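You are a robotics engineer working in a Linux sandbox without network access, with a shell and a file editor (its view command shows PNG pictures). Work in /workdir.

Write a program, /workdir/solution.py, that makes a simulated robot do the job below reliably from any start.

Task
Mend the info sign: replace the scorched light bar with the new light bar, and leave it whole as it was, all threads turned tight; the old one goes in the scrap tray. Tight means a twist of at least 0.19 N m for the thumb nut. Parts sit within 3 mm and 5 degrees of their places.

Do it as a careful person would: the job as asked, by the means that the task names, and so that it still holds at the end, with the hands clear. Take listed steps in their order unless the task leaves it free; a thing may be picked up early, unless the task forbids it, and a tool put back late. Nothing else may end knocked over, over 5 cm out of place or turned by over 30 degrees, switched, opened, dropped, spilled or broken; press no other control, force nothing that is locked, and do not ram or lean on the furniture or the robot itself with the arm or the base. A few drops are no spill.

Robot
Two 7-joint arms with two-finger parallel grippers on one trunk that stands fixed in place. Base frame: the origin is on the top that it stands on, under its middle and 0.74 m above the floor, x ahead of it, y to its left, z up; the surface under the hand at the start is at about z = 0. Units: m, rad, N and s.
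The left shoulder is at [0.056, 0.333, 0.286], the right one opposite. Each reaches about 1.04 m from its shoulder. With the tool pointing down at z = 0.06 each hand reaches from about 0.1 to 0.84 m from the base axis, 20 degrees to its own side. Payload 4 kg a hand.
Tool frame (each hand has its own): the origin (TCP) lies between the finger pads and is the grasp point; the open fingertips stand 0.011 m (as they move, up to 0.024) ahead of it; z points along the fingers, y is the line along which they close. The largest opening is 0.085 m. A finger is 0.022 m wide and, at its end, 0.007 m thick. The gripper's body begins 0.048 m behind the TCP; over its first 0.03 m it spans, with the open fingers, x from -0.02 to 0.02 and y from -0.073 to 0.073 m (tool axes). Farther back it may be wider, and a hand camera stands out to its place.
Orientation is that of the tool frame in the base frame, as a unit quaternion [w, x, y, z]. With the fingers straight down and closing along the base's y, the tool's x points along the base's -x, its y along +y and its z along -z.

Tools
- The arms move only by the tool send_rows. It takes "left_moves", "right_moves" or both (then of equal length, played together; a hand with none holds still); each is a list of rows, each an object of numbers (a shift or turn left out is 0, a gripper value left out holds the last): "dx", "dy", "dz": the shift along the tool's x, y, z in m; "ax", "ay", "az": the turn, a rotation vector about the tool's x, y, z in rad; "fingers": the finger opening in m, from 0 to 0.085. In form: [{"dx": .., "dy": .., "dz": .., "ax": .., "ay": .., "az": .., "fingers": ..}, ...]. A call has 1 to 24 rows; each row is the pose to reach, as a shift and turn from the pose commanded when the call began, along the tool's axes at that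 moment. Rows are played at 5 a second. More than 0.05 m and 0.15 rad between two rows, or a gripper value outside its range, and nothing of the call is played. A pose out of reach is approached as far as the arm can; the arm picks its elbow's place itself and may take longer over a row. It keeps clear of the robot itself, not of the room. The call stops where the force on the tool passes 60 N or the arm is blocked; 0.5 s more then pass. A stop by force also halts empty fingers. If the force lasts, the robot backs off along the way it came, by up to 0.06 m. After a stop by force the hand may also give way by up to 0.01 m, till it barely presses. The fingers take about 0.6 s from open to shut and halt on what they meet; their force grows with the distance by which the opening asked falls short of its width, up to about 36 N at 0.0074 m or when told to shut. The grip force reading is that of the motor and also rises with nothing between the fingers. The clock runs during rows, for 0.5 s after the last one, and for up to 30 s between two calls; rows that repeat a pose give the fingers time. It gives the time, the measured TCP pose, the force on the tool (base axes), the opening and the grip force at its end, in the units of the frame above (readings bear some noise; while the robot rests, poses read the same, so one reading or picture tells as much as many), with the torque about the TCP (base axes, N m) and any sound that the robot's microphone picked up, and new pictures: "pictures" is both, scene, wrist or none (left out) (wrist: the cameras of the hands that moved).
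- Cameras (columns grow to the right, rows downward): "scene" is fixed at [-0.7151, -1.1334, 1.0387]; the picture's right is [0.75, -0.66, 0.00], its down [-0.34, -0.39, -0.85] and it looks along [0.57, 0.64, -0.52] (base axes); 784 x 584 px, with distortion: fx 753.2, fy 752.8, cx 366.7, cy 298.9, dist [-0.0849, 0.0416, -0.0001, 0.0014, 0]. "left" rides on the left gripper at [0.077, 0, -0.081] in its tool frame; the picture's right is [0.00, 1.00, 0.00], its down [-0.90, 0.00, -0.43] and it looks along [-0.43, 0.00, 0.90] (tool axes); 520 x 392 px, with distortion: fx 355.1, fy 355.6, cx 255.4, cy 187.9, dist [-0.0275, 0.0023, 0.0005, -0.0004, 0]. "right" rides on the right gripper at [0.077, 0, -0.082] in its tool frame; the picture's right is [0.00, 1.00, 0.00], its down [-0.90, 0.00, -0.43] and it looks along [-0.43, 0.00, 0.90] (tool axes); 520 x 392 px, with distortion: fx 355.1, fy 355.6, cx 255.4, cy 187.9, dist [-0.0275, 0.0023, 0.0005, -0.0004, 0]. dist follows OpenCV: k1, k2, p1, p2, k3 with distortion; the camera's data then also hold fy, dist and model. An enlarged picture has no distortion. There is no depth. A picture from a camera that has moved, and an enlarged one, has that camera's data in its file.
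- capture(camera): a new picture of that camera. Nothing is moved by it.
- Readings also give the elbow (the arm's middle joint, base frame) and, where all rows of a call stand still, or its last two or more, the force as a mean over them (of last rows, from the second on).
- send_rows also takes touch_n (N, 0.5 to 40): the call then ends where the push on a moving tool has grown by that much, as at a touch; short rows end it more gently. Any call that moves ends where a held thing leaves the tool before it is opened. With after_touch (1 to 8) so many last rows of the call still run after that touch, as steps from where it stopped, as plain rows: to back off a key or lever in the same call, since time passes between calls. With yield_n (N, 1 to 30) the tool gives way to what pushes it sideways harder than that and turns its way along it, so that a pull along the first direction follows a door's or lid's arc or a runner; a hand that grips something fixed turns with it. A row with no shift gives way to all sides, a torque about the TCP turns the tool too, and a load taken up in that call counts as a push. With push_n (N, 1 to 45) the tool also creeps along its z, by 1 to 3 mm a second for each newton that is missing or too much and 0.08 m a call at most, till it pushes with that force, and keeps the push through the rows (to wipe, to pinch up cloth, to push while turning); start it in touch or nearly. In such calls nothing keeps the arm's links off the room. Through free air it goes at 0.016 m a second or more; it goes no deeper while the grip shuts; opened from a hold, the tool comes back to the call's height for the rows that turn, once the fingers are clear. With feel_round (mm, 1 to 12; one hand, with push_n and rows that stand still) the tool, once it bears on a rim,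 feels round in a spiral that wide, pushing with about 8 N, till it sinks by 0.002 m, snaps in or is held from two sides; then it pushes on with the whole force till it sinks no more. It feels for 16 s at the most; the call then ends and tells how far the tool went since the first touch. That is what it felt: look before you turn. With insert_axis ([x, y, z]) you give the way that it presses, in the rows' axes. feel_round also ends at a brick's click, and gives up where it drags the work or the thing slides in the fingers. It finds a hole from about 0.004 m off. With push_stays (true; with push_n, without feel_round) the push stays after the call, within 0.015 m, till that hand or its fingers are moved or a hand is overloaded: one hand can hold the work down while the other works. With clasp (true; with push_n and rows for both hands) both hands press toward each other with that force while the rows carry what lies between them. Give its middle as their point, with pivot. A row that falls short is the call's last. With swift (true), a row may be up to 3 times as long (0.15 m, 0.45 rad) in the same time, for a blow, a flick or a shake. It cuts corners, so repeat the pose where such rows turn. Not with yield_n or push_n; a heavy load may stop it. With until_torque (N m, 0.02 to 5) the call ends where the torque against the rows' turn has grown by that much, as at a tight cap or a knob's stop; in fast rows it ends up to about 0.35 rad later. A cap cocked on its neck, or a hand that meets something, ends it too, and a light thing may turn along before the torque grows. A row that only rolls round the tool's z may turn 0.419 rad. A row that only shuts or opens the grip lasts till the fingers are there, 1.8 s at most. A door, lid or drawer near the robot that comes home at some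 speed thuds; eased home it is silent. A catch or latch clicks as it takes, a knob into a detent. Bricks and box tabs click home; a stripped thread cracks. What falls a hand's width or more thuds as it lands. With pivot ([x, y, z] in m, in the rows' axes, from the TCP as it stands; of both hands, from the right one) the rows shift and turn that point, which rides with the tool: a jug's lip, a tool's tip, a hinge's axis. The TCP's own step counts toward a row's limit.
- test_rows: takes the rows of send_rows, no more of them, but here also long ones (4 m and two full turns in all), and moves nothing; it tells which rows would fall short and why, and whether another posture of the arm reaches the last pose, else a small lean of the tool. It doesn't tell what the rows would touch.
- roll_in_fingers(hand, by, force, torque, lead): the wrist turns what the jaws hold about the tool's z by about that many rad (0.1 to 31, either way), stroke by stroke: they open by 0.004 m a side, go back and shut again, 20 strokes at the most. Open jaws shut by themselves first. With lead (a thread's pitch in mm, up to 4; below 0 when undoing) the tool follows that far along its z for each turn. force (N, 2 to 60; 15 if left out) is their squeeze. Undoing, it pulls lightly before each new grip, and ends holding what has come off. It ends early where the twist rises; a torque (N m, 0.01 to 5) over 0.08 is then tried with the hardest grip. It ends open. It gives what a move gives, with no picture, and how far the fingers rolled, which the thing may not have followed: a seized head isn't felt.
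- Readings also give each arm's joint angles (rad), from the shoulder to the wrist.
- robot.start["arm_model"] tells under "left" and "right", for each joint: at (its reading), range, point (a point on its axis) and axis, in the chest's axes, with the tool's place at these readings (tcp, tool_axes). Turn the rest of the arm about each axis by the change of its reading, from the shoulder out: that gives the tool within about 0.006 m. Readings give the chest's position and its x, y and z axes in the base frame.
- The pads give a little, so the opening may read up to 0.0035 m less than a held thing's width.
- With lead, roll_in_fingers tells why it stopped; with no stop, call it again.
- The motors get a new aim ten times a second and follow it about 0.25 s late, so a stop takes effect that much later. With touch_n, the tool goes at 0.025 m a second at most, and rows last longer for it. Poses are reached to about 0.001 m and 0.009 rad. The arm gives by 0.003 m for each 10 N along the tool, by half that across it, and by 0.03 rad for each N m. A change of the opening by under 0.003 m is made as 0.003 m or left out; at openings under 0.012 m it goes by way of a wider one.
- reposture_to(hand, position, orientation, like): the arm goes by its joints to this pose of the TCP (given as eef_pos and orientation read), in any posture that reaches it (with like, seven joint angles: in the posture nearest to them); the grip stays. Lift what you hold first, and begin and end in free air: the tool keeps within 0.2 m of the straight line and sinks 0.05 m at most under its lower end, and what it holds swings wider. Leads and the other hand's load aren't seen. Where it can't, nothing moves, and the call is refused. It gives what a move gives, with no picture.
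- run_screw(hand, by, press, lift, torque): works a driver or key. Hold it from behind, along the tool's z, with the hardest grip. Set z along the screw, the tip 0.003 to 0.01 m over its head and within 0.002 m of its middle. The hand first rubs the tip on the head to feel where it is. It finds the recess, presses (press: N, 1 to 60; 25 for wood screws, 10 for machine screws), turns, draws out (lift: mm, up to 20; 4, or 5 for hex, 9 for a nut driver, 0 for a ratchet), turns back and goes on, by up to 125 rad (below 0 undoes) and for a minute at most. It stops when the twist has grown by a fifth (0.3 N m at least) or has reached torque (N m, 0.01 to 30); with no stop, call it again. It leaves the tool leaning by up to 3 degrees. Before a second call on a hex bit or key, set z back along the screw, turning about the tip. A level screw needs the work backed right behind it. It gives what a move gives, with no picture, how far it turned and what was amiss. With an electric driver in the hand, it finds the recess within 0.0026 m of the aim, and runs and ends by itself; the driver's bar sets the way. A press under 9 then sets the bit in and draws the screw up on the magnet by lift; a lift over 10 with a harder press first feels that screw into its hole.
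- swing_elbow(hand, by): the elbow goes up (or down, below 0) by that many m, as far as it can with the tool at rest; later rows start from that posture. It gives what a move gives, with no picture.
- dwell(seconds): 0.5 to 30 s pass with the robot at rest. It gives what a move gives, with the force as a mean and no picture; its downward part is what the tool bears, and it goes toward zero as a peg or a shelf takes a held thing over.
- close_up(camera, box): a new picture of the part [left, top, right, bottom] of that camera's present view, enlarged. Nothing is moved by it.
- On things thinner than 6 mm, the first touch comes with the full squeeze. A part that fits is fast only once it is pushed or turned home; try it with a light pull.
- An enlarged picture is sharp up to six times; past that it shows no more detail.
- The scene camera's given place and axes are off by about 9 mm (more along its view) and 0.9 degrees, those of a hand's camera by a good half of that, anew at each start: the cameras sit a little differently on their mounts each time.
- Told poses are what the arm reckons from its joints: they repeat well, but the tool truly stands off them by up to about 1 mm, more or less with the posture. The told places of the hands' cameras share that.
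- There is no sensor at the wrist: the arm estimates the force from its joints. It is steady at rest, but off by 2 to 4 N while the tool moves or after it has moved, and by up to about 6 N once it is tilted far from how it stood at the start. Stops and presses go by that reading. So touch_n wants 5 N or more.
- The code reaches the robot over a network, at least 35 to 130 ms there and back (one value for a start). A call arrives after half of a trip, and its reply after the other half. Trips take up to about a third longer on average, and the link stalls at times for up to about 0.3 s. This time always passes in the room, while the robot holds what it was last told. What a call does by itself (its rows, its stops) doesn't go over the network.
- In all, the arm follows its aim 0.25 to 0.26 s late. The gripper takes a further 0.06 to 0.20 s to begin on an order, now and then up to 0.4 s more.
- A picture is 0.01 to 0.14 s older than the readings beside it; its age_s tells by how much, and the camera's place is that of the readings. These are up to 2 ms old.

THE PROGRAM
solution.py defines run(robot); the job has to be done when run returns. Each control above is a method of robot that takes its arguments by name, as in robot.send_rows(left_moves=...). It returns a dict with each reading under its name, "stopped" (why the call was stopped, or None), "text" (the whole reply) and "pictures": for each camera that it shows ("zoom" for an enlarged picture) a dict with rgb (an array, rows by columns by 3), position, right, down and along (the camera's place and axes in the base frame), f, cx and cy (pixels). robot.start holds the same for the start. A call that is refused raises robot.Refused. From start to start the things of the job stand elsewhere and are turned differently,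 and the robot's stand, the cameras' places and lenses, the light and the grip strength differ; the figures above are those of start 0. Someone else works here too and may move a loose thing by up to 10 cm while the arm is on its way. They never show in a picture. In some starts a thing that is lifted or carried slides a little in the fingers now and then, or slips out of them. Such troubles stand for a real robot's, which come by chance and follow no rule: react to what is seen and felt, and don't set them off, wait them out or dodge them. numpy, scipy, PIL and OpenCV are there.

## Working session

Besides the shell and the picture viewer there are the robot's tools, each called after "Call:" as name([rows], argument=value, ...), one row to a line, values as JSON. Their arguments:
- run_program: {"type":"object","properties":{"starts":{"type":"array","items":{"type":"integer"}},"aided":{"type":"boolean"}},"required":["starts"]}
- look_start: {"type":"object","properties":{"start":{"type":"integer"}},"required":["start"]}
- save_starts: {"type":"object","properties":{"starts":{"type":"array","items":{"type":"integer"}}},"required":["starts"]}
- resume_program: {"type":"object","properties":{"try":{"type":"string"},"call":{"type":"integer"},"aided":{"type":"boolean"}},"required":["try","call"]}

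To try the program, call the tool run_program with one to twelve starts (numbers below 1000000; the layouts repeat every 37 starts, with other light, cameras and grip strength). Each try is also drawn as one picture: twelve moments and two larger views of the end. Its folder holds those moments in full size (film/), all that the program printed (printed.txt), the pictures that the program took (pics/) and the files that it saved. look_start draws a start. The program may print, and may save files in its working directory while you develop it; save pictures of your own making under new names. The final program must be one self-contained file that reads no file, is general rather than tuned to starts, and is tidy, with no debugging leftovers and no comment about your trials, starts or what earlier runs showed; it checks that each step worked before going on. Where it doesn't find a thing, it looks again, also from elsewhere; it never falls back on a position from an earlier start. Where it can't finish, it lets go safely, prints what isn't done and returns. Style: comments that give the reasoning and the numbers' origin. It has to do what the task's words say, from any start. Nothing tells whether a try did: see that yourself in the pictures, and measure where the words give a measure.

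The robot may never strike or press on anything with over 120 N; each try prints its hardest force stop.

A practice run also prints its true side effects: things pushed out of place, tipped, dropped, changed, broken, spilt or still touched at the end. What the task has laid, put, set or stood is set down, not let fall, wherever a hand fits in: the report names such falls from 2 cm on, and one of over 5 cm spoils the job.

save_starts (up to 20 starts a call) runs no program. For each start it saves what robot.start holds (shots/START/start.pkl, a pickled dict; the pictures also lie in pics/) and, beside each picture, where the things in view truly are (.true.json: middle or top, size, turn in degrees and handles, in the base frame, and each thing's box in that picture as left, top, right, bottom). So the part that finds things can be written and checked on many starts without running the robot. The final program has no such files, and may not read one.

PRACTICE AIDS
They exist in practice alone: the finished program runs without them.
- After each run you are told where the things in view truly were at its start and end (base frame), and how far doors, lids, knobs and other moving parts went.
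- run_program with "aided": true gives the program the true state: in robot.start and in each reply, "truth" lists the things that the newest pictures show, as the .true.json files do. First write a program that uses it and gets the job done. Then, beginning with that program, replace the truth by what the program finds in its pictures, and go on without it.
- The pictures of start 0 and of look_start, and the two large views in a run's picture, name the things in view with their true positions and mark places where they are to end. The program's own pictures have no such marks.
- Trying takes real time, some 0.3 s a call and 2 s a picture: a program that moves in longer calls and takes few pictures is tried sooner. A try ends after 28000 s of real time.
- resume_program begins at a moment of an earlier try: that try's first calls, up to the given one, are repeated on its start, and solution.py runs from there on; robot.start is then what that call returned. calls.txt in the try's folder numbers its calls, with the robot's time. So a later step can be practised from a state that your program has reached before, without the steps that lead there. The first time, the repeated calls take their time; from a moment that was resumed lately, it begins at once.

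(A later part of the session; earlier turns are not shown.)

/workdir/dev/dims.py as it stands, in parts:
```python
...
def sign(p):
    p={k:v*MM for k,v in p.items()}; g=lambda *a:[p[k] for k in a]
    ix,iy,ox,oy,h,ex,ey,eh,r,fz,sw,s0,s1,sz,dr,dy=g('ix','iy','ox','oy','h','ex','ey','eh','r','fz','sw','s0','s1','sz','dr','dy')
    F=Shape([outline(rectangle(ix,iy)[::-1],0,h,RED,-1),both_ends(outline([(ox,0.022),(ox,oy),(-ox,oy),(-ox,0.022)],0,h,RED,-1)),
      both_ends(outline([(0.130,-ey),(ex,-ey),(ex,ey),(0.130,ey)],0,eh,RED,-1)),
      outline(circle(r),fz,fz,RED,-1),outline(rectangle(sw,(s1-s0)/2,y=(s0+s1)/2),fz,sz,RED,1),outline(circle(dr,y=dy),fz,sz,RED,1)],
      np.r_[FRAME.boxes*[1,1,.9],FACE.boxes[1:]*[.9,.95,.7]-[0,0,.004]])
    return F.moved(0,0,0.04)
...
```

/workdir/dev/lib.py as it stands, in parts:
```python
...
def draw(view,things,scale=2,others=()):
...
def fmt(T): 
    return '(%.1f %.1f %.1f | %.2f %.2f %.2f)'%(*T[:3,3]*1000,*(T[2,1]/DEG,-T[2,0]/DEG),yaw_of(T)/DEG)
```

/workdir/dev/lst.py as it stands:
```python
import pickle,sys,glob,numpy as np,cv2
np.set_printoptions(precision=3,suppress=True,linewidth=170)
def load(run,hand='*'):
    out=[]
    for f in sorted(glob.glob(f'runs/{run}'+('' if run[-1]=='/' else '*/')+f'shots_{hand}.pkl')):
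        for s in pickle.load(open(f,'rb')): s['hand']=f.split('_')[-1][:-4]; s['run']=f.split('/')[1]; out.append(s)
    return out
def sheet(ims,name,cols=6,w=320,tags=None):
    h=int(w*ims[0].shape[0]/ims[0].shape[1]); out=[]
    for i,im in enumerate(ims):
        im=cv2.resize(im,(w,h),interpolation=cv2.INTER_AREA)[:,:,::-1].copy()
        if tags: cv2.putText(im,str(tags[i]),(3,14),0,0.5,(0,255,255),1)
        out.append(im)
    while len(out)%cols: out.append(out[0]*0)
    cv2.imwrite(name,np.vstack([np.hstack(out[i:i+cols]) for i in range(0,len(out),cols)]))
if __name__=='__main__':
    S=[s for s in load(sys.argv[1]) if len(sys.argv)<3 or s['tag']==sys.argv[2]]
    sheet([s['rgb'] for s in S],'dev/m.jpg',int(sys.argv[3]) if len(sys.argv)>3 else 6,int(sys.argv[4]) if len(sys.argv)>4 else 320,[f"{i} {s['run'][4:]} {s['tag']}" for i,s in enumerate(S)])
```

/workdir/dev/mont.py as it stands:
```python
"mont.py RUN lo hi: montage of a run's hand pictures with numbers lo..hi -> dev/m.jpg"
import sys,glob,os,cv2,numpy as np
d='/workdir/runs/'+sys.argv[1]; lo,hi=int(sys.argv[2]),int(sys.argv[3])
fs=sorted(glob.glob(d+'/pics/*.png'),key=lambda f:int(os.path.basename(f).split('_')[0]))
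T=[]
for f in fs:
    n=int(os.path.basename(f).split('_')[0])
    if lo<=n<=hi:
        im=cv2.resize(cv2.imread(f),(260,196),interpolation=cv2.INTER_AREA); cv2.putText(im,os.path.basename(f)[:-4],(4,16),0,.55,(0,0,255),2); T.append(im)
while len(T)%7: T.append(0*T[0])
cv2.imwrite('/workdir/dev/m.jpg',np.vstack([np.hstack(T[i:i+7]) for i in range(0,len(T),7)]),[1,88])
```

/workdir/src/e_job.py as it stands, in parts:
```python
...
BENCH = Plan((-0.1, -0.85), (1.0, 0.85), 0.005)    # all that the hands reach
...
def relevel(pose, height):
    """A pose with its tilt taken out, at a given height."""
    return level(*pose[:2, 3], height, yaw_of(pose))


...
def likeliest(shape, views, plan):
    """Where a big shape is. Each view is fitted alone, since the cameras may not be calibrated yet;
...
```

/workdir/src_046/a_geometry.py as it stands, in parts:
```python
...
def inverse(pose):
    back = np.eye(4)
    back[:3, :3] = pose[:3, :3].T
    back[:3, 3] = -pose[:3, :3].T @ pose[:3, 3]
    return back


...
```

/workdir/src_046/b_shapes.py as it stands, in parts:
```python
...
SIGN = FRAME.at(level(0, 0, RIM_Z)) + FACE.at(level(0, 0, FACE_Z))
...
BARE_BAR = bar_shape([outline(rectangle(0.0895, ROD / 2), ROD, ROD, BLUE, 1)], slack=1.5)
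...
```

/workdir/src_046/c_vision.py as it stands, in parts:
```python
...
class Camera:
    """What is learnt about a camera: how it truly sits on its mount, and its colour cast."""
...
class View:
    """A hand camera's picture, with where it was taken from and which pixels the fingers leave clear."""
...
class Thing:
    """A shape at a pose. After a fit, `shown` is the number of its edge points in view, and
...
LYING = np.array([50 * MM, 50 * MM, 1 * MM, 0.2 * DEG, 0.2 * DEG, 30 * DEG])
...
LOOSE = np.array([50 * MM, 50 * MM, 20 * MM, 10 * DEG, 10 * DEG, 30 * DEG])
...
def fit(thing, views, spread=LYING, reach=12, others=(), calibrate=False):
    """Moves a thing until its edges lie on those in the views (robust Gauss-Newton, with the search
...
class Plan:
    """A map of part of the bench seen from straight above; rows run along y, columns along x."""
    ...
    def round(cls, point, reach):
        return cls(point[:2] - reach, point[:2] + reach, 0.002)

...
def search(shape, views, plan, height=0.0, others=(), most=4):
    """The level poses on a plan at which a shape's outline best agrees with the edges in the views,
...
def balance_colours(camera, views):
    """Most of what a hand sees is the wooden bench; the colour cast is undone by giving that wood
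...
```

```bash
cd /workdir; sed -n 430,1010p src/e_job.py
```

```text
        free = self.bench.astype(np.uint8)
        kept = [self.lay_by] if part in self.nuts and self.frame.inside is not None else []
        for thing in self.things(part) + kept:
            cells = (apply(thing.pose, thing.shape.corners())[:, :2] - BENCH.low) / BENCH.cell
            cv2.fillConvexPoly(free, cv2.convexHull(cells.astype(np.int32)), 0)
        room = cv2.distanceTransform(free, cv2.DIST_L2, 5) * BENCH.cell
        headroom = self.room.gaps(BENCH.points(0.1))
        half_x, half_y, _ = part.shape.corners().max(0)
        foot = np.array(list(itertools.product(np.linspace(-half_x, half_x, 11), np.linspace(-half_y, half_y, 7))))
        places = BENCH.xy[::4, ::4][room[::4, ::4] > half_y + 0.02]
        poses, costs = [], []
        for yaw in np.arange(1 if part.shape is NUT else 12) * np.pi / 6:
            covered = places[:, None] + foot @ level(0, 0, 0, yaw)[:2, :2].T
            rooms, headrooms = BENCH.at(room, covered).min(1), BENCH.at(headroom, covered).min(1)
            for place, spare, above in zip(places, rooms, headrooms):
                if spare > 0.015 and above > 0.03:    # an open finger beside it, and the hand over it
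                    poses.append(level(*place, 0, yaw))
                    costs.append(2 * length(place - part.pose[:2, 3]) + max(1 - spare / 0.06, 0)
                                 + max(1 - above / 0.15, 0))
        # Many of the best, and a few of all the others, in case that no hand gets at the best.
        order = np.argsort(costs)[np.unique((np.linspace(0, 1, most) ** 3 * len(costs)).astype(int))[:-1]]
        return np.reshape(poses, (-1, 4, 4))[order], np.array(costs)[order]

    def strains(self, part, poses, arms):
        """How awkward each grasp of a part is at each pose: an array by arm, pose and grasp."""
        tools = np.reshape(poses, (-1, 1, 4, 4)) @ part.grasps
        table = [arm.strain(tools, part.gape, self.things(part), (SHORTFALL, NEAR, HOVER))
                 + (0 if arm in arms else np.inf) for arm in self.arms]
        return np.reshape(table, (2, *tools.shape[:2]))

    def choose(self, part, goals, costs=0.0, arms=None, care=1):
        """The cost, arm, grasp and goal of the easiest way to bring a part to one of some goals.
        `care` is how much it matters that the grasp is a sure one."""
        table = self.strains(part, part.pose, self.arms) + self.strains(part, goals, arms or self.arms)
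        table += np.reshape(costs, (-1, 1)) + care * part.costs
        for rows, arm in zip(table, self.arms):
            there = arm.postures(np.reshape(goals, (-1, 1, 4, 4)) @ part.grasps).reshape(*rows.shape, 7)
            rows += 0.1 * np.max(abs(there - arm.postures(part.pose @ part.grasps)), 2)
        if not np.isfinite(table).any():
            return np.inf, None, None, None
        arm, goal, hold = np.unravel_index(np.argmin(table), table.shape)
        return table.min(), self.arms[arm], part.grasps[hold], goals[goal]

    def choose_or_stage(self, part, goals, arms=None, care=1):
        """Where no good grasp suits both ends, the part is first set down where it can be taken anew."""
        cost, *choice = self.choose(part, goals, 0, arms, care)
        if cost > 1.5:    # more awkward than a joint at its end
            spots, costs = self.spots(part, 200)
            at_goal = self.strains(part, goals, arms or self.arms).min(1, keepdims=True) + care * part.costs
            onward = (self.strains(part, spots, self.arms) + at_goal).min((0, 2))
            staged, arm, hold, spot = self.choose(part, spots, costs / 4 + onward)
            if staged + 0.5 < cost:
                self.pick(arm, part, hold)
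                self.put_down(arm, spot)
                cost, *choice = self.choose(part, goals, 0, arms, care)
        if not np.isfinite(cost):
            raise Trouble(f"no hand can bring the {part.name} to its place")
        return choice

    # ---- handling

    def close_in(self, arm, part, hold):
        """Looks at a part on the way down to it, and closes the fingers on it."""
        self.use(arm)
        arm.travel(raised(part.pose @ hold, HOVER))
        views = [arm.look()]
        if part.inside is not None:
            self.measure(self.sign, views)
            part.rest = part.pose[2, 3]
        self.measure(part, views)
        if not np.isfinite(arm.strain(part.pose @ hold, part.gape, lifts=(0, NEAR))[0]):
            raise Trouble(f"the {part.name} is out of the {arm.name} hand's reach")
        arm.slide(raised(part.pose @ hold, NEAR))
        self.measure(part, [arm.look()] + (views if part.rest is None else []))    # two views tell the height
        arm.grip(part.gape)
        arm.approach(part.pose @ hold)
        arm.grip(0)
        if abs(arm.opening - part.width) > 0.003:
            part.lost = True
            raise Trouble(f"the fingers didn't close on the {part.name}")

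    def lift(self, arm, part):
        """Draws a part out of whatever guides it. If it is caught, it is put back and not forced."""
        start = arm.pose
        arm.load, arm.hold = part, inverse(start) @ part.pose
        part.inside = part.rest = None
        arm.slide(raised(start, part.entry + 0.008), touch_n=8)
        if arm.pose[2, 3] - start[2, 3] < part.entry:
            arm.slide(start)
            arm.load, part.lost = None, True
            raise Trouble(f"the {part.name} is caught on something")

    def pick(self, arm, part, hold):
        """Takes a part up by one of its grasps."""
        self.close_in(arm, part, hold)
        self.lift(arm, part)

    def check_hold(self, arm, view):
        """Measures how the load lies in the fingers: it can slide and turn between the pads."""
        part = arm.load
        if not len(part.shape.edges):
            return
        # The pads fix it best along the line on which they close, and least across and round that.
        axes = abs(arm.hold[:3, :3].T).round()
        spread = np.r_[axes @ (3 * MM, 1.5 * MM, 1.5 * MM), axes @ (0.5 * DEG, 1.5 * DEG, 0.5 * DEG)]
        others = self.things(part)
        found = fit(Thing(part.shape, part.pose), [view], spread, others=others)
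        if found.support < 0.75:
            sinks, tilts = ([0], [0]) if part.shape is NUT else ((0, 0.005), range(-24, 25, 8))
            slips = [motion((x, 0, z), (0, tilt * DEG, 0))
                     for x in (-0.008, 0, 0.008) for z in sinks for tilt in tilts]
            slid = max((fit(Thing(part.shape, arm.pose @ slip @ arm.hold), [view], 3 * spread, others=others)
                        for slip in slips), key=merit)
            if slid.support > found.support + 0.15:    # among so many fits, one is a little better by chance
                found = slid
        if found.support < 0.5:
            part.lost = True
            raise Trouble(f"the {part.name} can't be made out in the fingers")
        part.pose, arm.hold = found.pose, inverse(arm.pose) @ found.pose

    def lower(self, arm, place, base=None):
        """Carries the load to a place, given in the frame of the sign or tray if that is its base,
        and lowers it until it touches. Returns how far over the place it then is."""
        part = arm.load
        entry = part.entry if base is self.sign else 0.0

        def goal():
            return base.pose @ place if base else place

        def tool(height):
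            return raised(goal(), height) @ inverse(arm.hold)

        def look():
            view = arm.look()
            self.check_hold(arm, view)
            if base:
                self.measure(base, [view], hampered=True)

        arm.travel(tool(max(CRUISE - goal()[2, 3], 0.045)))
        if not part.lost:    # if it isn't known how it hangs, it is felt down all the way
            look()
            arm.approach(tool(entry + 0.012))
            look()
        if entry:
            # The arm ignores corrections under 1 mm unless they come with a longer step.
            for height in (0.008, 0.006, 0.004, 0.002):
                arm.slide(tool(entry + height))
        # Short rows and a force just over the reading's error make for the gentlest touch.
        if not arm.slide(raised(arm.pose, goal()[2, 3] - part.pose[2, 3] - 0.015), 0.002, touch_n=6):
            raise Trouble(f"the {part.name} found nothing to stand on")
        return part.pose[2, 3] - goal()[2, 3]

    def ease_in(self, arm):
        """Gets a load that rests on an edge down into its seat: by a light push, which is enough on
        a chamfer, and else by feeling round as far as the cameras may be off."""
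        part = arm.load
        for options in ({}, {"feel_round": 2}, None):
            if (inverse(self.sign.pose) @ part.pose)[2, 3] - part.seat[2, 3] < SEATED:
                return
            if options is None:
                raise Trouble(f"the {part.name} didn't go into its place")
            arm.send([{}] * 3, push_n=8, **options)

    def let_go(self, arm, gape):
        """Opens the fingers and draws back; returns two views of what was left behind."""
        arm.load = None
        arm.grip(gape)
        arm.settle()
        arm.slide(raised(arm.pose, NEAR))
        arm.grip(OPEN)
        views = [arm.look()]
        arm.slide(raised(arm.pose, HOVER - NEAR))
        return views + [arm.look()]

    def put_down(self, arm, place, base=None):
        """Sets the load down and sees that it lies there. A spot where it touches early is given up."""
        part = arm.load
        if self.lower(arm, place, base) > 0.005 and not part.lost:
            self.bench &= length(BENCH.xy - part.pose[:2, 3]) > 0.05
            raise Trouble(f"something lies under the {part.name}")
        part.rest = place[2, 3]
        self.measure(part, self.let_go(arm, part.gape))

    def park_load(self, arm):
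        """Sets down what a hand holds at the handiest free place."""
        part = arm.load
        spots, costs = self.spots(part)
        if part.shape is NUT:
            spots = spots[:, None] @ [level(0, 0, 0, yaw) for yaw in np.arange(8) * np.pi / 4]
            spots, costs = spots.reshape(-1, 4, 4), costs.repeat(8)
        tools = spots @ inverse(arm.hold)
        strains = arm.strain(tools, part.gape, self.things(part), (SHORTFALL, NEAR, HOVER))
        costs = costs + strains + 0.1 * arm.effort(tools)
        if not np.isfinite(costs).any():
            raise Trouble(f"there is no room to set the {part.name} down")
        self.put_down(arm, spots[np.argmin(costs)])

    def choose_spot(self, part):
        """The arm, grasp and place with which to lay a part aside. To save room the face may go on
        the frame, so the frame's place has to suit that too."""
        spots, costs = self.spots(part)
        stacked = np.array([level(0, 0, RAIL_TOP, yaw) for yaw in (0, np.pi)])
        if part is self.frame and len(spots):
            strains = self.strains(self.face, spots[:, None] @ stacked, self.arms)
            strains += self.strains(self.face, self.face.pose, self.arms)
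            costs += np.minimum(strains.min((0, 2)).reshape(-1, 2).min(1), 3)
        elif part is self.face:
            spots, costs = np.r_[spots, relevel(self.frame.pose, 0) @ stacked], np.r_[costs, 0, 0]
        cost, *choice = self.choose(part, spots, costs)
        if not np.isfinite(cost):
            raise Trouble(f"there is no room to lay the {part.name} aside")
        return choice

    def take_out(self, part):
        """Lays a part aside, unless it already lies safely there."""
        if part.inside is not None or part.rest is None:
            arm, hold, spot = self.choose_spot(part)
            self.pick(arm, part, hold)
            self.put_down(arm, spot)

    def turn_nut(self, nut):
        """Brings a nut a quarter turn nearer to upright, or first to a place where that can be done."""
        nut.lost = True
        for block, release in stand_ins(nut):
            spots, costs = self.spots(block)
            cost, arm, hold, goal = self.choose(block, spots @ release, costs)
            if np.isfinite(cost):
                self.pick(arm, block, hold)
                self.lower(arm, goal)
                self.let_go(arm, block.gape)
                nut.pose = block.pose
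                return
        raise Trouble("no hand gets at the nut as it lies")

    def turn_bar(self, bar):
        """Brings a bar a quarter turn nearer to upright by passing it from hand to hand."""
        bar.lost = True
        rod = Part(bar.name, Shape([], BARE_BAR.boxes), None, ROD, bar.entry, zip(bar.grasps, bar.costs))
        rod.pose = bar.pose @ rolled_over(BAR[2], -round(tilt_of(bar.pose) / (np.pi / 2)) * np.pi / 2)
        rod.pose[2, 3] = max(rod.pose[2, 3], 0)
        meetings = [(arm, level(*MEETING, yaw) @ rolled_over(ROD, -np.pi / 4))
                    for arm, yaw in zip(self.arms, (np.pi, 0))]
        cost, giver, hold, meeting = min((self.choose(rod, pose[None], arms=[arm]) for arm, pose in meetings),
                                         key=lambda option: option[0])
        if not np.isfinite(cost):
            raise Trouble(f"no hand gets at the {bar.name} as it lies")
        self.pick(giver, rod, hold)
        giver.travel(meeting @ hold)
        self.park_load(self.hand_over(giver, rod))
        bar.pose = rod.pose

    def hand_over(self, giver, rod):
        """The other hand takes a rod by its far end, at right angles to the giver. Returns the arm
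        that then holds it; the empty one draws back."""
        taker, turned = giver.other, rod.pose @ rolled_over(ROD, np.pi / 2)
        end = -0.05 * np.sign(inverse(giver.hold)[0, 3])
        tools = np.array([turned @ grasp(end, 0, 0.002, yaw) for yaw in (0, np.pi)])
        tool, back = tools[np.argmin(taker.effort(tools))], motion((0, 0, -HOVER))
        taker.grip(2 * ROD)
        taker.travel(tool @ back)
        try:
            taker.approach(tool)
            taker.grip(0)
            if abs(taker.opening - ROD) < 0.003:
                giver.load, taker.load, taker.hold = None, rod, inverse(taker.pose) @ turned
        finally:
            empty = giver if taker.load else taker
            empty.grip(2 * ROD)
            empty.slide(empty.pose @ back)
            empty.rest()
        return empty.other

    def in_tray(self, part):
        """Whether all of a part lies between the tray's walls and under its rim."""
        corners = apply(inverse(self.tray.pose) @ part.pose, part.shape.corners())
        return np.all(abs(corners) < (0.118, 0.053, TRAY_TOP))

    def scrap(self):
        """Lays the scorched bar on the floor of the tray."""
        bar = self.old_bar
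        if not self.in_tray(bar):
            places = np.array([level(0, 0, TRAY_FLOOR, yaw) for yaw in (0, np.pi)])
            self.measure(self.tray, self.look_at(self.tray.pose[:3, 3], 0.2))
            arm, hold, goal = self.choose_or_stage(bar, self.tray.pose @ places)
            self.pick(arm, bar, hold)
            self.put_down(arm, inverse(self.tray.pose) @ goal, self.tray)
            self.measure(self.tray, [arm.look()])
            if not self.in_tray(bar):
                raise Trouble("the scorched bar isn't in the tray")

    def look_at_seat(self, arm, tool):
        """Measures the sign from the posture in which a part will be fitted: the arm's own error
        is then the same both times."""
        self.use(arm)
        arm.travel(raised(tool, HOVER))
        views = [arm.look()]
        self.measure(self.sign, views)
        arm.slide(raised(tool, NEAR))
        self.measure(self.sign, views + [arm.look()])

    def fit_in(self, part):
        """Puts a part in its seat, if it isn't there yet, and checks how it sits."""
        if part.inside is None:
            seats = [part.seat] + [part.seat @ level(0, 0, 0, np.pi)] * (part.shape is NEW_BAR)
            arm, hold, goal = self.choose_or_stage(part, self.sign.pose @ np.array(seats), care=4)
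            seat = inverse(self.sign.pose) @ goal
            self.look_at_seat(arm, goal @ hold)
            self.pick(arm, part, hold)
            self.lower(arm, seat, self.sign)
            self.ease_in(arm)
            views = self.let_go(arm, part.gape)
        else:
            # One view shows both the part and the sign, so the arm's own error drops out.
            seat, part.rest, views = part.inside, None, self.look_at(part.pose[:3, 3], 0.15)
        part.inside = None
        self.measure(self.sign, views)
        self.measure(part, views)
        inside = inverse(self.sign.pose) @ part.pose
        if not lies_at(part.shape, inside, seat):
            raise Trouble(f"the {part.name} doesn't sit in its seat")
        part.inside = relevel(inside, seat[2, 3])

    # ---- the nuts

    def best_strokes(self, nut, sign_pose):
        """The cost of the best way to turn a nut: its arm, and the yaws between which the hand rolls.
        Strokes are 4 rad long, or down to 1 rad where the camera would swing into something."""
        options, place = [], apply(sign_pose @ nut.seat, nut.grasps[0][:3, 3])
        for arm in self.arms:
            yaws = arm.bearing(place) + np.sort(arm.side * np.arange(0.5, 5.8, 0.1))
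            strain = arm.strain([pointing_down(*place, yaw) for yaw in yaws], nut.gape, lifts=(0, HOVER))
            for steps in (40, 32, 24, 16, 10):
                for first in range(len(yaws) - steps):
                    off_middle = abs(2 * first + steps - len(yaws))
                    cost = strain[first:first + steps + 1].max() + 40 / steps + 0.002 * off_middle
                    options.append((cost, arm, yaws[first], yaws[first + steps]))
        return min(options, key=lambda option: option[0])

    def plan_strokes(self, nut):
        cost, *strokes = self.best_strokes(nut, self.sign.pose)
        if not np.isfinite(cost):
            raise Trouble("no hand has room to turn the nut")
        return strokes

    def choose_berth(self):
        """The sign stays where it is, unless a nut stands so near to the robot that no hand turns it
        well. Then it is drawn aside by half of the 5 cm that anything may be moved."""
        def cost(pose):
            return max(self.best_strokes(nut, pose)[0] for nut in self.nuts)

        def is_free(pose):
            foot = apply(pose, HOUSING.edges[:, :3] * (1, 1, 0) + 0.01 * UP)
            return self.room.gaps(foot, (self.tray, self.new_bar)).min() > 0.005

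        if cost(self.sign.pose) < 2.2:    # comfortable strokes of 2 rad, or long ones with some strain
            return self.sign.pose
        aside = [shifted(self.sign.pose, (*shift, 0)) for shift in circle(0.025)[:-1:9]]
        return min([self.sign.pose, *filter(is_free, aside)], key=cost)

    def make_room(self):
        """Draws the sign to its berth by the face's stem, and keeps a place free for the frame."""
        if length((self.berth - self.sign.pose)[:2, 3]) > 0.01:
            cost, arm, hold, _ = self.choose(self.face, [self.berth @ self.face.inside])
            if not np.isfinite(cost):
                raise Trouble("no hand can draw the sign aside")
            self.close_in(arm, self.face, hold)
            start, arm.pressed = arm.pose, True
            for _ in range(2):    # the drag holds the hand back by up to 1 cm, which a second pull makes up
                arm.slide(shifted(start, (self.berth - self.sign.pose)[:3, 3]), 0.003)
            self.move_sign(shifted(self.sign.pose, (arm.pose - start)[:3, 3]))
            self.measure(self.sign, self.let_go(arm, self.face.gape))
        self.lay_by = Thing(FRAME, self.choose_spot(self.frame)[2])

    def hold_at(self, nut, yaw):
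        """The upright grasp of a nut with which the hand has a given yaw."""
        return inverse(nut.pose) @ level(*nut.pose[:3, 3], yaw) @ nut.grasps[0]

    def regrip(self, arm, nut, back):
        """Lets go of the nut, rolls back, and takes it again."""
        rows = roll(back)
        arm.send([{"fingers": nut.gape}] + rows + [rows[-1], {**rows[-1], "fingers": 0.0}])
        if abs(arm.opening - nut.width) > 0.003:
            nut.inside, nut.lost = None, True
            raise Trouble("the nut is no longer on its stud")

    def is_loose(self, arm):
        """A pull of 2.5 mm takes about 8 N from the arm's give if the thread still holds."""
        before = arm.force[2]
        arm.send([{"dz": -0.0025}] * 2)
        if before - arm.force[2] < 3.5:
            return True
        arm.send([{"dz": 0.0025}])
        return False

    def unscrew(self, nut):
        """Turns a nut off stroke by stroke, rising with its thread, and sets it down."""
        if nut.inside is None:
            return self.take_out(nut)
        arm, low, high = self.plan_strokes(nut)
        sweep = high - low
        left = PITCH * THREAD_TURNS - (nut.inside - nut.seat)[2, 3]    # the way to the thread's end
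        self.close_in(arm, nut, self.hold_at(nut, low))
        while left > -4 * PITCH:    # the fingers may slip on it for a while, but not for four turns
            rise = PITCH * sweep / (2 * np.pi)
            arm.send(roll(-sweep, -np.clip(left, 0, rise)))
            left -= rise
            nut.inside = raised(nut.seat, PITCH * THREAD_TURNS - max(left, 0))
            hold = inverse(arm.pose) @ self.sign.pose @ nut.inside
            if left < 0 and self.is_loose(arm):
                nut.pose = arm.pose @ hold
                self.lift(arm, nut)
                return self.park_load(arm)
            self.regrip(arm, nut, sweep)
        nut.lost = True
        raise Trouble("the nut doesn't come off")

    def start_thread(self, arm, nut, low, high):
        """Sets a nut on its stud and turns it by one stroke under a light push. It may have slid in
        the fingers, so its height doesn't tell whether it only stands on the stud's tip; a pull does."""
        def takes():
            arm.send(roll(high - low), push_n=6)
            arm.settle()
            return not self.is_loose(arm)

        seats = self.sign.pose @ nut.seat @ np.array([level(0, 0, 0, yaw) for yaw in np.arange(8) * np.pi / 4])
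        _, hold, _ = self.choose_or_stage(nut, seats, [arm])
        self.pick(arm, nut, hold)
        yaw = high - yaw_of(hold @ inverse(nut.grasps[0])) - yaw_of(self.sign.pose)
        self.lower(arm, nut.seat @ level(0, 0, 0, yaw), self.sign)
        if not takes():
            arm.send(roll(low - high))
            arm.send([{}] * 3, push_n=5, feel_round=3)
            if not takes():
                raise Trouble("the nut's thread hasn't taken")
        arm.load, nut.inside = None, raised(nut.seat, PITCH * (THREAD_TURNS - (high - low) / (2 * np.pi)))
        self.move_sign(self.sign.pose)
        arm.grip(nut.gape)
        arm.slide(nut.pose @ self.hold_at(nut, low))

    def twist_borne(self, arm, nut, back):
        """Rolls back, takes the nut, and turns it on until the fingers slip. They twist hardest as
        they climb off one of its twelve flats, so the turn spans more than one flat. The joints'
        friction offsets the readings, so these are compared with those of a free roll."""
        def readings(count, step):
            for _ in range(count):
                arm.send([{"az": step}])
                yield arm.torque[2]

        arm.send([{"fingers": nut.gape}] + roll(-back))
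        free = list(readings(4, 0.06))
        arm.grip(0)
        return np.mean(sorted(readings(8, 0.09))[-2:]) - np.mean(free)

    def run_down(self, arm, nut, low, high):
        """Turns a nut down its thread until it is tight, and returns the twist that it bore. Fingers
        that are whirling when the nut lands can jam on it, so they go slowly from 1 rad before that."""
        def rolled():
            """How far the hand is from the beginning of its stroke."""
            return wrap((high + low) / 2 - yaw_of(arm.pose @ inverse(nut.grasps[0]))) + (high - low) / 2

        left = 2 * np.pi * (nut.inside - nut.seat)[2, 3] / PITCH    # in rad
        while left > -2 * np.pi * 3:    # it may have sat higher than it looked, but not by three turns
            self.regrip(arm, nut, -rolled())
            sweep, step = (high - low, ROLL_STEP) if left > high - low + 1 else (min(high - low, 2.3), 0.1)
            room = max(arm.pose[2, 3] - (self.sign.pose @ nut.seat @ nut.grasps[0])[2, 3], 0)
            # The joints' friction reads as up to 0.3 N m, and the fingers slip at about 0.6 N m.
            stopped = arm.send(roll(sweep, min(PITCH * sweep / (2 * np.pi), room), step), until_torque=0.4)
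            left -= rolled()
            if stopped or left < 0:
                twist = self.twist_borne(arm, nut, rolled())
                if twist > TIGHT:
                    return twist
                left -= rolled()
        raise Trouble("the nut doesn't get tight")

    def screw_on(self, nut):
        """Screws a nut tight and sees that it sits. One that an earlier try has left on its stud is
        turned on if it is nearly down; if not, it may be cocked, and is taken off first."""
        arm, low, high = self.plan_strokes(nut)
        if nut.inside is not None and (nut.inside - nut.seat)[2, 3] > SEATED:
            self.unscrew(nut)
        if nut.inside is None:
            self.start_thread(arm, nut, low, high)
        else:
            self.close_in(arm, nut, self.hold_at(nut, high))
        nut.lost = True    # until it is seen to bear on the frame
        twist = self.run_down(arm, nut, low, high)
        nut.inside = nut.seat
        views = self.let_go(arm, nut.gape)
        self.measure(self.sign, views)
        found = self.refit(nut, views, LYING * (1, 1, 5, 1, 1, 1), nut.pose)
        if found.support < 0.6 or not lies_at(NUT, found.pose, nut.pose):
            raise Trouble("the nut doesn't bear on the frame")
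        nut.lost = False
        print(f"A thumb nut is tight: it bore {twist:.2f} N m.")

    # ---- the whole

    def free_hands(self):
        """Sets down what is held. Empty fingers open only a little until they are clear of things."""
        for arm in self.arms:
            if arm.load:
                self.park_load(arm)
            elif arm.opening < OPEN - 0.005:
                arm.grip(min(arm.opening + 0.008, OPEN))
                arm.rise()
                arm.grip(OPEN)

    def recover(self, part):
        """Finds a part if it is lost, and sets it upright. In the tray it may lie as it fell."""
        for _ in range(TRIES):
            if part.lost:
                self.find(part)
            if tilt_of(part.pose) < TUMBLED or (part is self.old_bar and self.in_tray(part)):
                return
            (self.turn_nut if part.shape is NUT else self.turn_bar)(part)
        raise Trouble(f"the {part.name} can't be set upright")

    def take_stock(self):
        """Brings about the state from which a step begins: hands empty, all things found and upright."""
        for thing in (self.sign, self.tray):
            if thing.lost:
                self.find(thing)
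        self.free_hands()
        for part in self.parts:
            self.recover(part)

    def carry_out(self, step):
        """Tries a step until it works or the tries are used up; returns whether it worked."""
        for _ in range(TRIES):
            try:
                if step != self.get_bearings:
                    self.take_stock()
                step()
                return True
            except SETBACKS as setback:
                print(f"Setback: {setback}.")
        return False

    def withdraw(self):
        for arm in self.arms:
            arm.rest()

    def give_up(self):
        for step in (self.free_hands, self.withdraw):
            try:
                step()
            except SETBACKS as setback:
                print(f"While giving up: {setback}.")

    def steps(self):
        """The steps in their order, each with the words by which it is reported if it is left undone."""
        do = functools.partial
        return [("find the things", self.get_bearings),
                ("make room for the work", self.make_room),
                *[("take off a thumb nut", do(self.unscrew, nut)) for nut in self.nuts],
                ("take off the frame", do(self.take_out, self.frame)),
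                ("take out the face", do(self.take_out, self.face)),
                ("find the scorched bar", self.tell_bars_apart),
                ("put the scorched bar in the tray", self.scrap),
                ("fit the new bar", do(self.fit_in, self.new_bar)),
                *[("check a good bar", do(self.fit_in, bar)) for bar in self.good_bars],
                ("fit the face", do(self.fit_in, self.face)),
                ("fit the frame", do(self.fit_in, self.frame)),
                *[("screw a thumb nut tight", do(self.screw_on, nut)) for nut in self.nuts],
                ("clear the hands", self.withdraw)]


def run(robot):
    job = Job(robot)
    steps = job.steps()
    for index, (_, step) in enumerate(steps):
        if not job.carry_out(step):
            job.give_up()
            print("Not done: " + "; ".join(name for name, _ in steps[index:]) + ".")
            return
    print("The sign is mended.")
```

```bash
cd /workdir; cat src/b_shapes.py; cat dev/build.py; cat dev/lib.py
```

```text
# ---------------------------------------------------------------- the parts
# Sizes were measured in the hand cameras' pictures. A part's origin lies under its middle, at
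# the height of its underside; x runs along its length, and the dot of the "i" is towards +y.

RED, GREEN, BLUE, WARMTH, REDNESS, BRASS = range(6)    # the channels in which edges are sought

RIM_Z = 0.040           # top of the housing's rim and lugs: the frame lies here
FACE_Z = 0.036          # the face lies in a recess, flush with the rim
SLOT_Z = 0.005          # the bars lie on the housing's floor
SLOT_YS = (-0.046, 0.0, 0.046)
STUD_X, STUD_TOP = 0.145, 0.054    # the threaded studs stand on the housing's lugs
EAR = 0.005             # thickness of the frame's ears, on which the nuts bear
RAIL_Y, RAIL_WIDTH, RAIL_TOP = 0.0785, 0.013, 0.013
NUT_RADIUS, NUT_HEIGHT = 0.0125, 0.016
BAR = np.array([0.18, 0.018, 0.015])    # length, width, height
LED_PITCH = 0.022
LED_XS = (np.arange(8) - 3.5) * LED_PITCH
TRAY_FLOOR, TRAY_TOP = 0.004, 0.028
SHEET_WIDTH, SHEET_TOP = 0.42, 0.265
SHEET_LEAN, SHEET_FOOT = 0.135, 0.195    # how far the leaflet's top and its prop lie behind its foot


def rectangle(half_x, half_y, x=0.0, y=0.0):
    return np.array([(-1, -1), (1, -1), (1, 1), (-1, 1), (-1, -1)]) * (half_x, half_y) + (x, y)


def circle(radius, x=0.0, y=0.0):
    angles = np.linspace(0, 2 * np.pi, 73)
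    return radius * np.c_[np.cos(angles), np.sin(angles)] + (x, y)


def along(path, gap):
    """Evenly spaced points on a path, and its direction at each."""
    path = np.asarray(path, float)
    legs = np.diff(path, axis=0)
    marks = np.r_[0, np.cumsum(length(legs))]
    count = max(1, round(marks[-1] / gap))
    places = (np.arange(count) + 0.5) * marks[-1] / count
    leg = np.searchsorted(marks, places) - 1
    ways = legs[leg] / length(legs[leg])[:, None]
    return path[leg] + ways * (places - marks[leg])[:, None], ways


def outline(path, low, high, channel, sign, gap=0.004):
    """Points along an edge: x, y, outward normal, heights of the wall's foot and top, the channel
    that shows the edge, and whether the inside (left of the path) is higher (+1) or lower in it."""
    points, ways = along(path, gap)
    return np.c_[points, ways[:, 1], -ways[:, 0], np.tile((low, high, channel, sign), (len(points), 1))]


def both_ends(edges):
    """Edges together with their twins, turned by half a turn."""
    return np.r_[edges, edges * (-1, -1, -1, -1, 1, 1, 1, 1)]


def box(half_x, half_y, low, high, x=0.0, y=0.0):
    return [(x - half_x, y - half_y, low), (x + half_x, y + half_y, high)]


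class Shape:
    """What a part looks like: its edges, and boxes that stand for its body. `turn` is the angle
    after which it looks the same again. `freedom` holds a fit back in those of the six directions
    that its edges tell badly, and `slack` widens the tolerance for an outline that is only rough."""

    def __init__(self, edges, boxes, turn=2 * np.pi, freedom=(1, 1, 1, 1, 1, 1), slack=1):
        self.edges = np.vstack([np.zeros((0, 8)), *edges])
        self.boxes = np.array(boxes, float).reshape(-1, 2, 3)
        self.turn, self.freedom, self.slack = turn, np.array(freedom), slack
        self.size = tuple(self.boxes.ravel())

    def at(self, pose):
        """The same shape at a level pose, in which it is turned little or end for end."""
        edges, turn = self.edges.copy(), level(0, 0, 0, yaw_of(pose))[:2, :2]
        edges[:, :2] = edges[:, :2] @ turn.T + pose[:2, 3]
        edges[:, 2:4] = edges[:, 2:4] @ turn.T
        edges[:, 4:6] += pose[2, 3]
        return Shape([edges], np.sort(self.boxes * (*np.sign(np.diag(turn)), 1), 1) + pose[:3, 3])

    def corners(self):
        return np.array([corner for low, high in self.boxes for corner in itertools.product(*zip(low, high))])

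    def __add__(self, other):
        return Shape([self.edges, other.edges], np.r_[self.boxes, other.boxes])

    def seen_from(self, eye):
        """The outline's points, their directions, and their channels and signs. A wall that faces
        the eye is bounded by its foot, one that faces away by its top."""
        edges = self.edges
        facing = np.sum((eye[:2] - edges[:, :2]) * edges[:, 2:4], 1) > 0
        return (np.c_[edges[:, :2], np.where(facing, edges[:, 4], edges[:, 5])],
                np.c_[-edges[:, 3], edges[:, 2], np.zeros(len(edges))], edges[:, 6:])


class Drum(Shape):
    """A convex shape: from any side, its outline is the hull of its two rims."""

    def seen_from(self, eye):
        rims = np.r_[self.edges[:, [0, 1, 4]], self.edges[:, [0, 1, 5]]]
        turned = Rotation.align_vectors([UP], [eye])[0].apply(rims)
        image = turned[:, :2] / (length(eye) - turned[:, 2:])
        hull = cv2.convexHull(image.astype(np.float32), returnPoints=False).ravel()
        points, ways = along(rims[np.r_[hull, hull[0]]], 0.002)
        return points, ways, np.tile(self.edges[0, 6:], (len(points), 1))


# The frame's corners are bevelled, which shortens its walls by about 0.4 mm at either end.
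FRAME = Shape(
    [outline(rectangle(0.1119, 0.0719)[::-1], 0.0005, 0.0127, RED, -1),
     both_ends(outline([(0.125, 0.022), (0.125, 0.085), (-0.125, 0.085), (-0.125, 0.022)],
                       0.0005, 0.0127, RED, -1)),
     both_ends(outline([(0.130, -0.018), (0.160, -0.018), (0.160, 0.018), (0.130, 0.018)],
                       0.0005, 0.0048, RED, -1))],
    [box(0.125, 0.0065, 0, RAIL_TOP, y=y) for y in (-RAIL_Y, RAIL_Y)]
    + [box(0.0065, 0.085, 0, RAIL_TOP, x=x) for x in (-0.1185, 0.1185)]
    + [box(0.0175, 0.018, 0, EAR, x=x) for x in (-0.1425, 0.1425)])
FACE = Shape(
    [outline(circle(0.064), 0.004, 0.004, RED, -1),
     outline(rectangle(0.0108, 0.0298, y=-0.015), 0.004, 0.0215, RED, 1),
     outline(circle(0.0119, y=0.036), 0.004, 0.0215, RED, 1)],
    [box(0.1215, 0.0815, 0, 0.004), box(0.011, 0.030, 0.004, 0.0215, y=-0.015),
     box(0.009, 0.009, 0.004, 0.0215, y=0.036)])
# The nut's top has a chamfer, so its outline lies a little lower. Its edge shifts by a pixel with
# what lies behind it, and one view tells neither its height nor its tilt.
NUT = Drum([outline(circle(NUT_RADIUS), 0, NUT_HEIGHT - 0.0006, BRASS, 1, gap=0.0015)],
           [box(0.009, 0.009, 0, NUT_HEIGHT)], turn=0, freedom=(1, 1, 0.25, 0.01, 0.01, 0.001), slack=1.5)
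SIGN = FRAME.at(level(0, 0, RIM_Z)) + FACE.at(level(0, 0, FACE_Z))
# The housing's bright walls mirror the bench, so its outline is always that of its top.
HOUSING = Shape(
    [both_ends(outline([(0.125, 0.022), (0.125, 0.085), (-0.125, 0.085), (-0.125, 0.022)],
                       RIM_Z, RIM_Z, WARMTH, -1)),
     both_ends(outline([(0.130, -0.018), (0.1596, -0.018), (0.1596, 0.018), (0.130, 0.018)],
                       0.0396, 0.0396, WARMTH, -1))],
    [box(0.003, 0.085, 0, RIM_Z, x=x) for x in (-0.122, 0.122)]
    + [box(0.125, 0.003, 0, RIM_Z, y=y) for y in (-0.082, 0.082)]
    + [box(0.017, 0.018, 0, 0.0396, x=x) for x in (-0.1425, 0.1425)])
CRADLES = Shape(
    [both_ends(outline([(0.070, -0.0126), (0.0936, -0.0126), (0.0936, 0.0126), (0.070, 0.0126),
                        (0.070, 0.0096), (0.0906, 0.0096), (0.0906, -0.0096), (0.070, -0.0096),
                        (0.070, -0.0126)], 0, 0.0075, RED, -1, gap=0.002))],
    [box(0.011, 0.0015, 0, 0.007, x=x, y=y) for x in (-0.082, 0.082) for y in (-0.0111, 0.0111)]
    + [box(0.0015, 0.0126, 0, 0.007, x=x) for x in (-0.0921, 0.0921)])
# A bar's walls mirror their surroundings, but its white top stands out everywhere.
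bar_outline = functools.partial(outline, low=BAR[2], high=BAR[2], channel=BLUE)
bar_shape = functools.partial(Shape, boxes=[box(*BAR[:2] / 2, 0, BAR[2])], turn=np.pi,
                              freedom=(1, 1, 1, 0.05, 1, 1))
NEW_BAR = bar_shape([bar_outline(rectangle(0.0894, 0.0084), sign=1, gap=0.006)]
                    + [bar_outline(rectangle(0.0036, 0.0037, x=x), sign=-1, gap=0.0036) for x in LED_XS])
# Of the scorched bar only the ends are white; the burn lies between them, and the diodes are dark.
OLD_BAR = bar_shape([both_ends(np.vstack([
    bar_outline([(0.066, -0.0085), (0.0897, -0.0085), (0.0897, 0.0085), (0.066, 0.0085)], sign=1),
    bar_outline([(0.075, -0.0037), (0.0806, -0.0037), (0.0806, 0.0037), (0.075, 0.0037)], sign=-1, gap=0.002),
    bar_outline(rectangle(0.0036, 0.0038, x=LED_XS[-2]), sign=-1, gap=0.0036, channel=RED),
    bar_outline([(-0.0715, -0.0035), (-0.067, -0.0057), (-0.0617, -0.0074),
                 (0.0617, -0.0074), (0.067, -0.0057), (0.0715, -0.0035)], sign=-1)]))])
# A bar on its side or back shows bare metal, which is mostly brighter than what lies beside it.
# Either way it is within 1.5 mm of a square rod.
ROD = BAR[1:].mean()
BARE_BAR = bar_shape([outline(rectangle(0.0895, ROD / 2), ROD, ROD, BLUE, 1)], slack=1.5)
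# The tray narrows under its rim, so the foot of a wall looks higher than it is.
TRAY = Shape([both_ends(outline(side, 0.006, TRAY_TOP - MM, REDNESS, 1, gap=0.005))
              for side in ([(-0.11, -0.0545), (0.11, -0.0545)], [(0.1195, -0.045), (0.1195, 0.045)])],
             [box(0.0015, 0.054, 0, TRAY_TOP - MM, x=x) for x in (-0.118, 0.118)]
             + [box(0.119, 0.0015, 0, TRAY_TOP - MM, y=y) for y in (-0.053, 0.053)],
             turn=np.pi, freedom=(1, 1, 0.005, 0.005, 0.005, 1), slack=2)
# The leaflet is an A3 sheet that leans back towards +y; its origin is the middle of its foot. It is
# brighter than all round it, but only its colour tells its edge from the lines printed on it.
SHEET_EDGES = np.vstack(
    [outline([(-SHEET_WIDTH / 2, 0), (SHEET_WIDTH / 2, 0)], 0, 0, BLUE, 1, gap=0.01),
     outline([(SHEET_WIDTH / 2, SHEET_LEAN), (-SHEET_WIDTH / 2, SHEET_LEAN)], SHEET_TOP, SHEET_TOP,
             BLUE, 1, gap=0.01)]
    + [outline([(side * SHEET_WIDTH / 2, share * SHEET_LEAN + side * y) for y in (-MM, MM)],
               share * SHEET_TOP, share * SHEET_TOP, BLUE, 1)
       for side in (-1, 1) for share in np.linspace(0.02, 0.98, 25)])
LEAFLET = Shape([SHEET_EDGES, [(*edge[:6], WARMTH, -1) for edge in SHEET_EDGES]], [], slack=2)
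"build.py final | dev [until] | resume RUN STEP [until]"
import sys,glob,pickle,base64,zlib,re
src=''.join(open(f).read() for f in sorted(glob.glob('/workdir/src/*.py')))
mode=sys.argv[1]; R={}
if mode=='dev' and len(sys.argv)>2: R['until']=int(sys.argv[2])
if mode=='resume':
    run,k=sys.argv[2],int(sys.argv[3]); call=int(re.search(r'^ *(\d+) .*#### step %d '%k,open(f'/workdir/runs/{run}/log.txt').read(),re.M)[1])
    R=dict(k=k,call=call,state=pickle.load(open(f'/workdir/runs/{run}/state_{k}.pkl','rb'))); print('resume',run,'call',call)
    if len(sys.argv)>4: R['until']=int(sys.argv[4])
import os
if os.environ.get('EXP'): R['exp']=open(os.environ['EXP']).read()
if mode!='final':
    src+="\nimport pickle,base64,zlib\n_RESUME=pickle.loads(zlib.decompress(base64.b64decode(%r)))\n"%base64.b64encode(zlib.compress(pickle.dumps(R)))+open('/workdir/dev/hooks.py').read()
open('/workdir/solution.py','w').write(src); compile(src,'solution.py','exec'); print(len(src.split('\n')),'lines')
import glob,sys,time
for _f in sorted(glob.glob('/workdir/src/*.py')): exec(compile(open(_f).read(),_f,'exec'))
sys.path.insert(0,'/workdir/dev')
from lst import load,sheet
def mkview(s,cam):
    T=np.eye(4); T[:3,:3]=s['R']; T[:3,3]=s['p']; return View(s,cam,T,s['w'])
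def true(S,name):
    for s in S:
        t=s['truth']; t=t['things'] if isinstance(t,dict) else t
        for x in t or []:
            if x['name']==name: return level(*x['centre'][:2],0,np.radians(x['yaw']))
def draw(view,things,scale=2,others=()):
    im=np.clip(view.rgb*view.camera.gain*255,0,255).astype(np.uint8); im=cv2.resize(im,None,fx=scale,fy=scale,interpolation=cv2.INTER_CUBIC)
    m=cv2.resize(view.clear,None,fx=scale,fy=scale,interpolation=0); im[(m-cv2.erode(m,None))>0]=(255,0,255)
    for t in things:
        P,px,n,ch,sg=visible_edges(view,t,[o for o in list(things)+list(others) if o is not t])
        if not len(P): continue
        d,st=find_edges(view,px,n,ch,sg,2)
        for p,nn,dd,ss in zip(px,n,d,st):
            ok=ss>FAINT and abs(dd)<1.2
            cv2.circle(im,tuple(np.round(((p+.5)*scale-.5)*16).astype(int)),int(8*scale+4),(0,255,0) if ok else (255,0,0),-1,cv2.LINE_AA,4)
    return im
def fmt(T): 
    return '(%.1f %.1f %.1f | %.2f %.2f %.2f)'%(*T[:3,3]*1000,*(T[2,1]/DEG,-T[2,0]/DEG),yaw_of(T)/DEG)
```

```bash
cd /workdir; cat > dev/fin.py <<'EOF'
"Views of a final-build run, with cameras calibrated again from its pictures."
from lib import *
import json,os,pickle
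np.set_printoptions(precision=3,suppress=True,linewidth=200)
CAM=np.eye(4); CAM[:3,0]=(0,1,0); CAM[:3,1]=(-0.902,0,-0.432); CAM[:3,2]=(-0.432,0,0.902); CAM[:3,3]=(0.077,0,-0.0815)
class Run:
    def __init__(s,name):
        s.d='/workdir/runs/'+name; s.cams=dict(left=Camera(),right=Camera())
        s.files={int(os.path.basename(f).split('_')[0]):f for f in glob.glob(s.d+'/pics/*.png') if '/000_' not in f}
        s.ns=sorted(s.files); c=f'/tmp/fin_{name}.pkl'
        if os.path.exists(c):
            s.cams,pose=pickle.load(open(c,'rb')); s.sign=Thing(SIGN,pose); return
        views=[s.view(n) for n in s.ns[:8]]
        for cam in s.cams.values(): balance_colours(cam,[v for v in views if v.camera is cam])
        s.sign=likeliest(SIGN,views,BENCH); k=8
        for hand in ('right','left'):
            vs=[]
            while hand in os.path.basename(s.files[s.ns[k]]) and len(vs)<6: vs.append(s.view(s.ns[k])); k+=1
            far=[v for v in vs if v.told[2,3]>0.33]
            fit(s.sign,far,reach=20,calibrate=True); s.sign.pose=relevel(s.sign.pose,0); fit(s.sign,vs,calibrate=True)
            print(hand,len(far),len(vs),s.sign.support)
        pickle.dump((s.cams,s.sign.pose),open(c,'wb'))
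    def view(s,n,opening=0.085):
        f=s.files[n]; j=json.load(open(f[:-4]+'.json')); j['rgb']=cv2.imread(f)[:,:,::-1]
        T=np.eye(4); T[:3]=np.transpose([j[k] for k in ('right','down','along','position')])
        v=View(j,s.cams['left' if 'left' in os.path.basename(f) else 'right'],T@inverse(CAM),opening); v.n=n; return v
EOF
cat > dev/t219.py <<'EOF'
from fin import *
R=Run('062_start219'); print(fmt(R.sign.pose))
far=[R.view(n) for n in (422,425,431)]
g=[fit(Thing(BARE_BAR,p),far,LOOSE,6) for p in search(BARE_BAR,far,Plan.round(np.array([0.38,-0.02]),0.25),0,[],most=8)]
g.sort(key=merit,reverse=True)
for x in g[:3]: print(fmt(x.pose),x.support,x.shown)
ims=[]
for ns in ((436,441),):
    vs=[R.view(n) for n in ns]
    f=fit(Thing(BARE_BAR,g[0].pose),vs,LOOSE,20); print(ns,fmt(f.pose),f.support,f.shown)
    ims+=[draw(v,[f]) for v in vs]
    for v in vs:
        f1=fit(Thing(BARE_BAR,f.pose),[v],LYING,6); print(v.n,fmt(f1.pose),f1.support)
cv2.imwrite('/workdir/dev/m.jpg',np.hstack(ims)[:,:,::-1])
EOF
cd dev; python t219.py; python mont.py 062_start219 495 830; cp m.jpg m2.jpg; python t219.py >/dev/null
```

```text
right 3 6 0.9719082983532451
left 3 6 0.9687399291008701
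(304.6 129.0 -0.2 | -0.01 -0.13 -154.16)
(323.3 86.9 2.0 | 0.08 0.07 25.75) 0.9965986394557823 294
(283.1 170.1 2.2 | 0.23 -0.18 25.58) 1.0 257
(420.7 -11.1 0.1 | 0.07 -0.90 30.34) 0.9489795918367347 294
(436, 441) (323.2 86.4 4.8 | 0.14 0.65 25.74) 1.0 119
436 (323.0 86.4 4.7 | 0.14 0.66 25.60) 1.0
441 (323.6 86.6 5.0 | 0.14 0.65 25.82) 1.0
```

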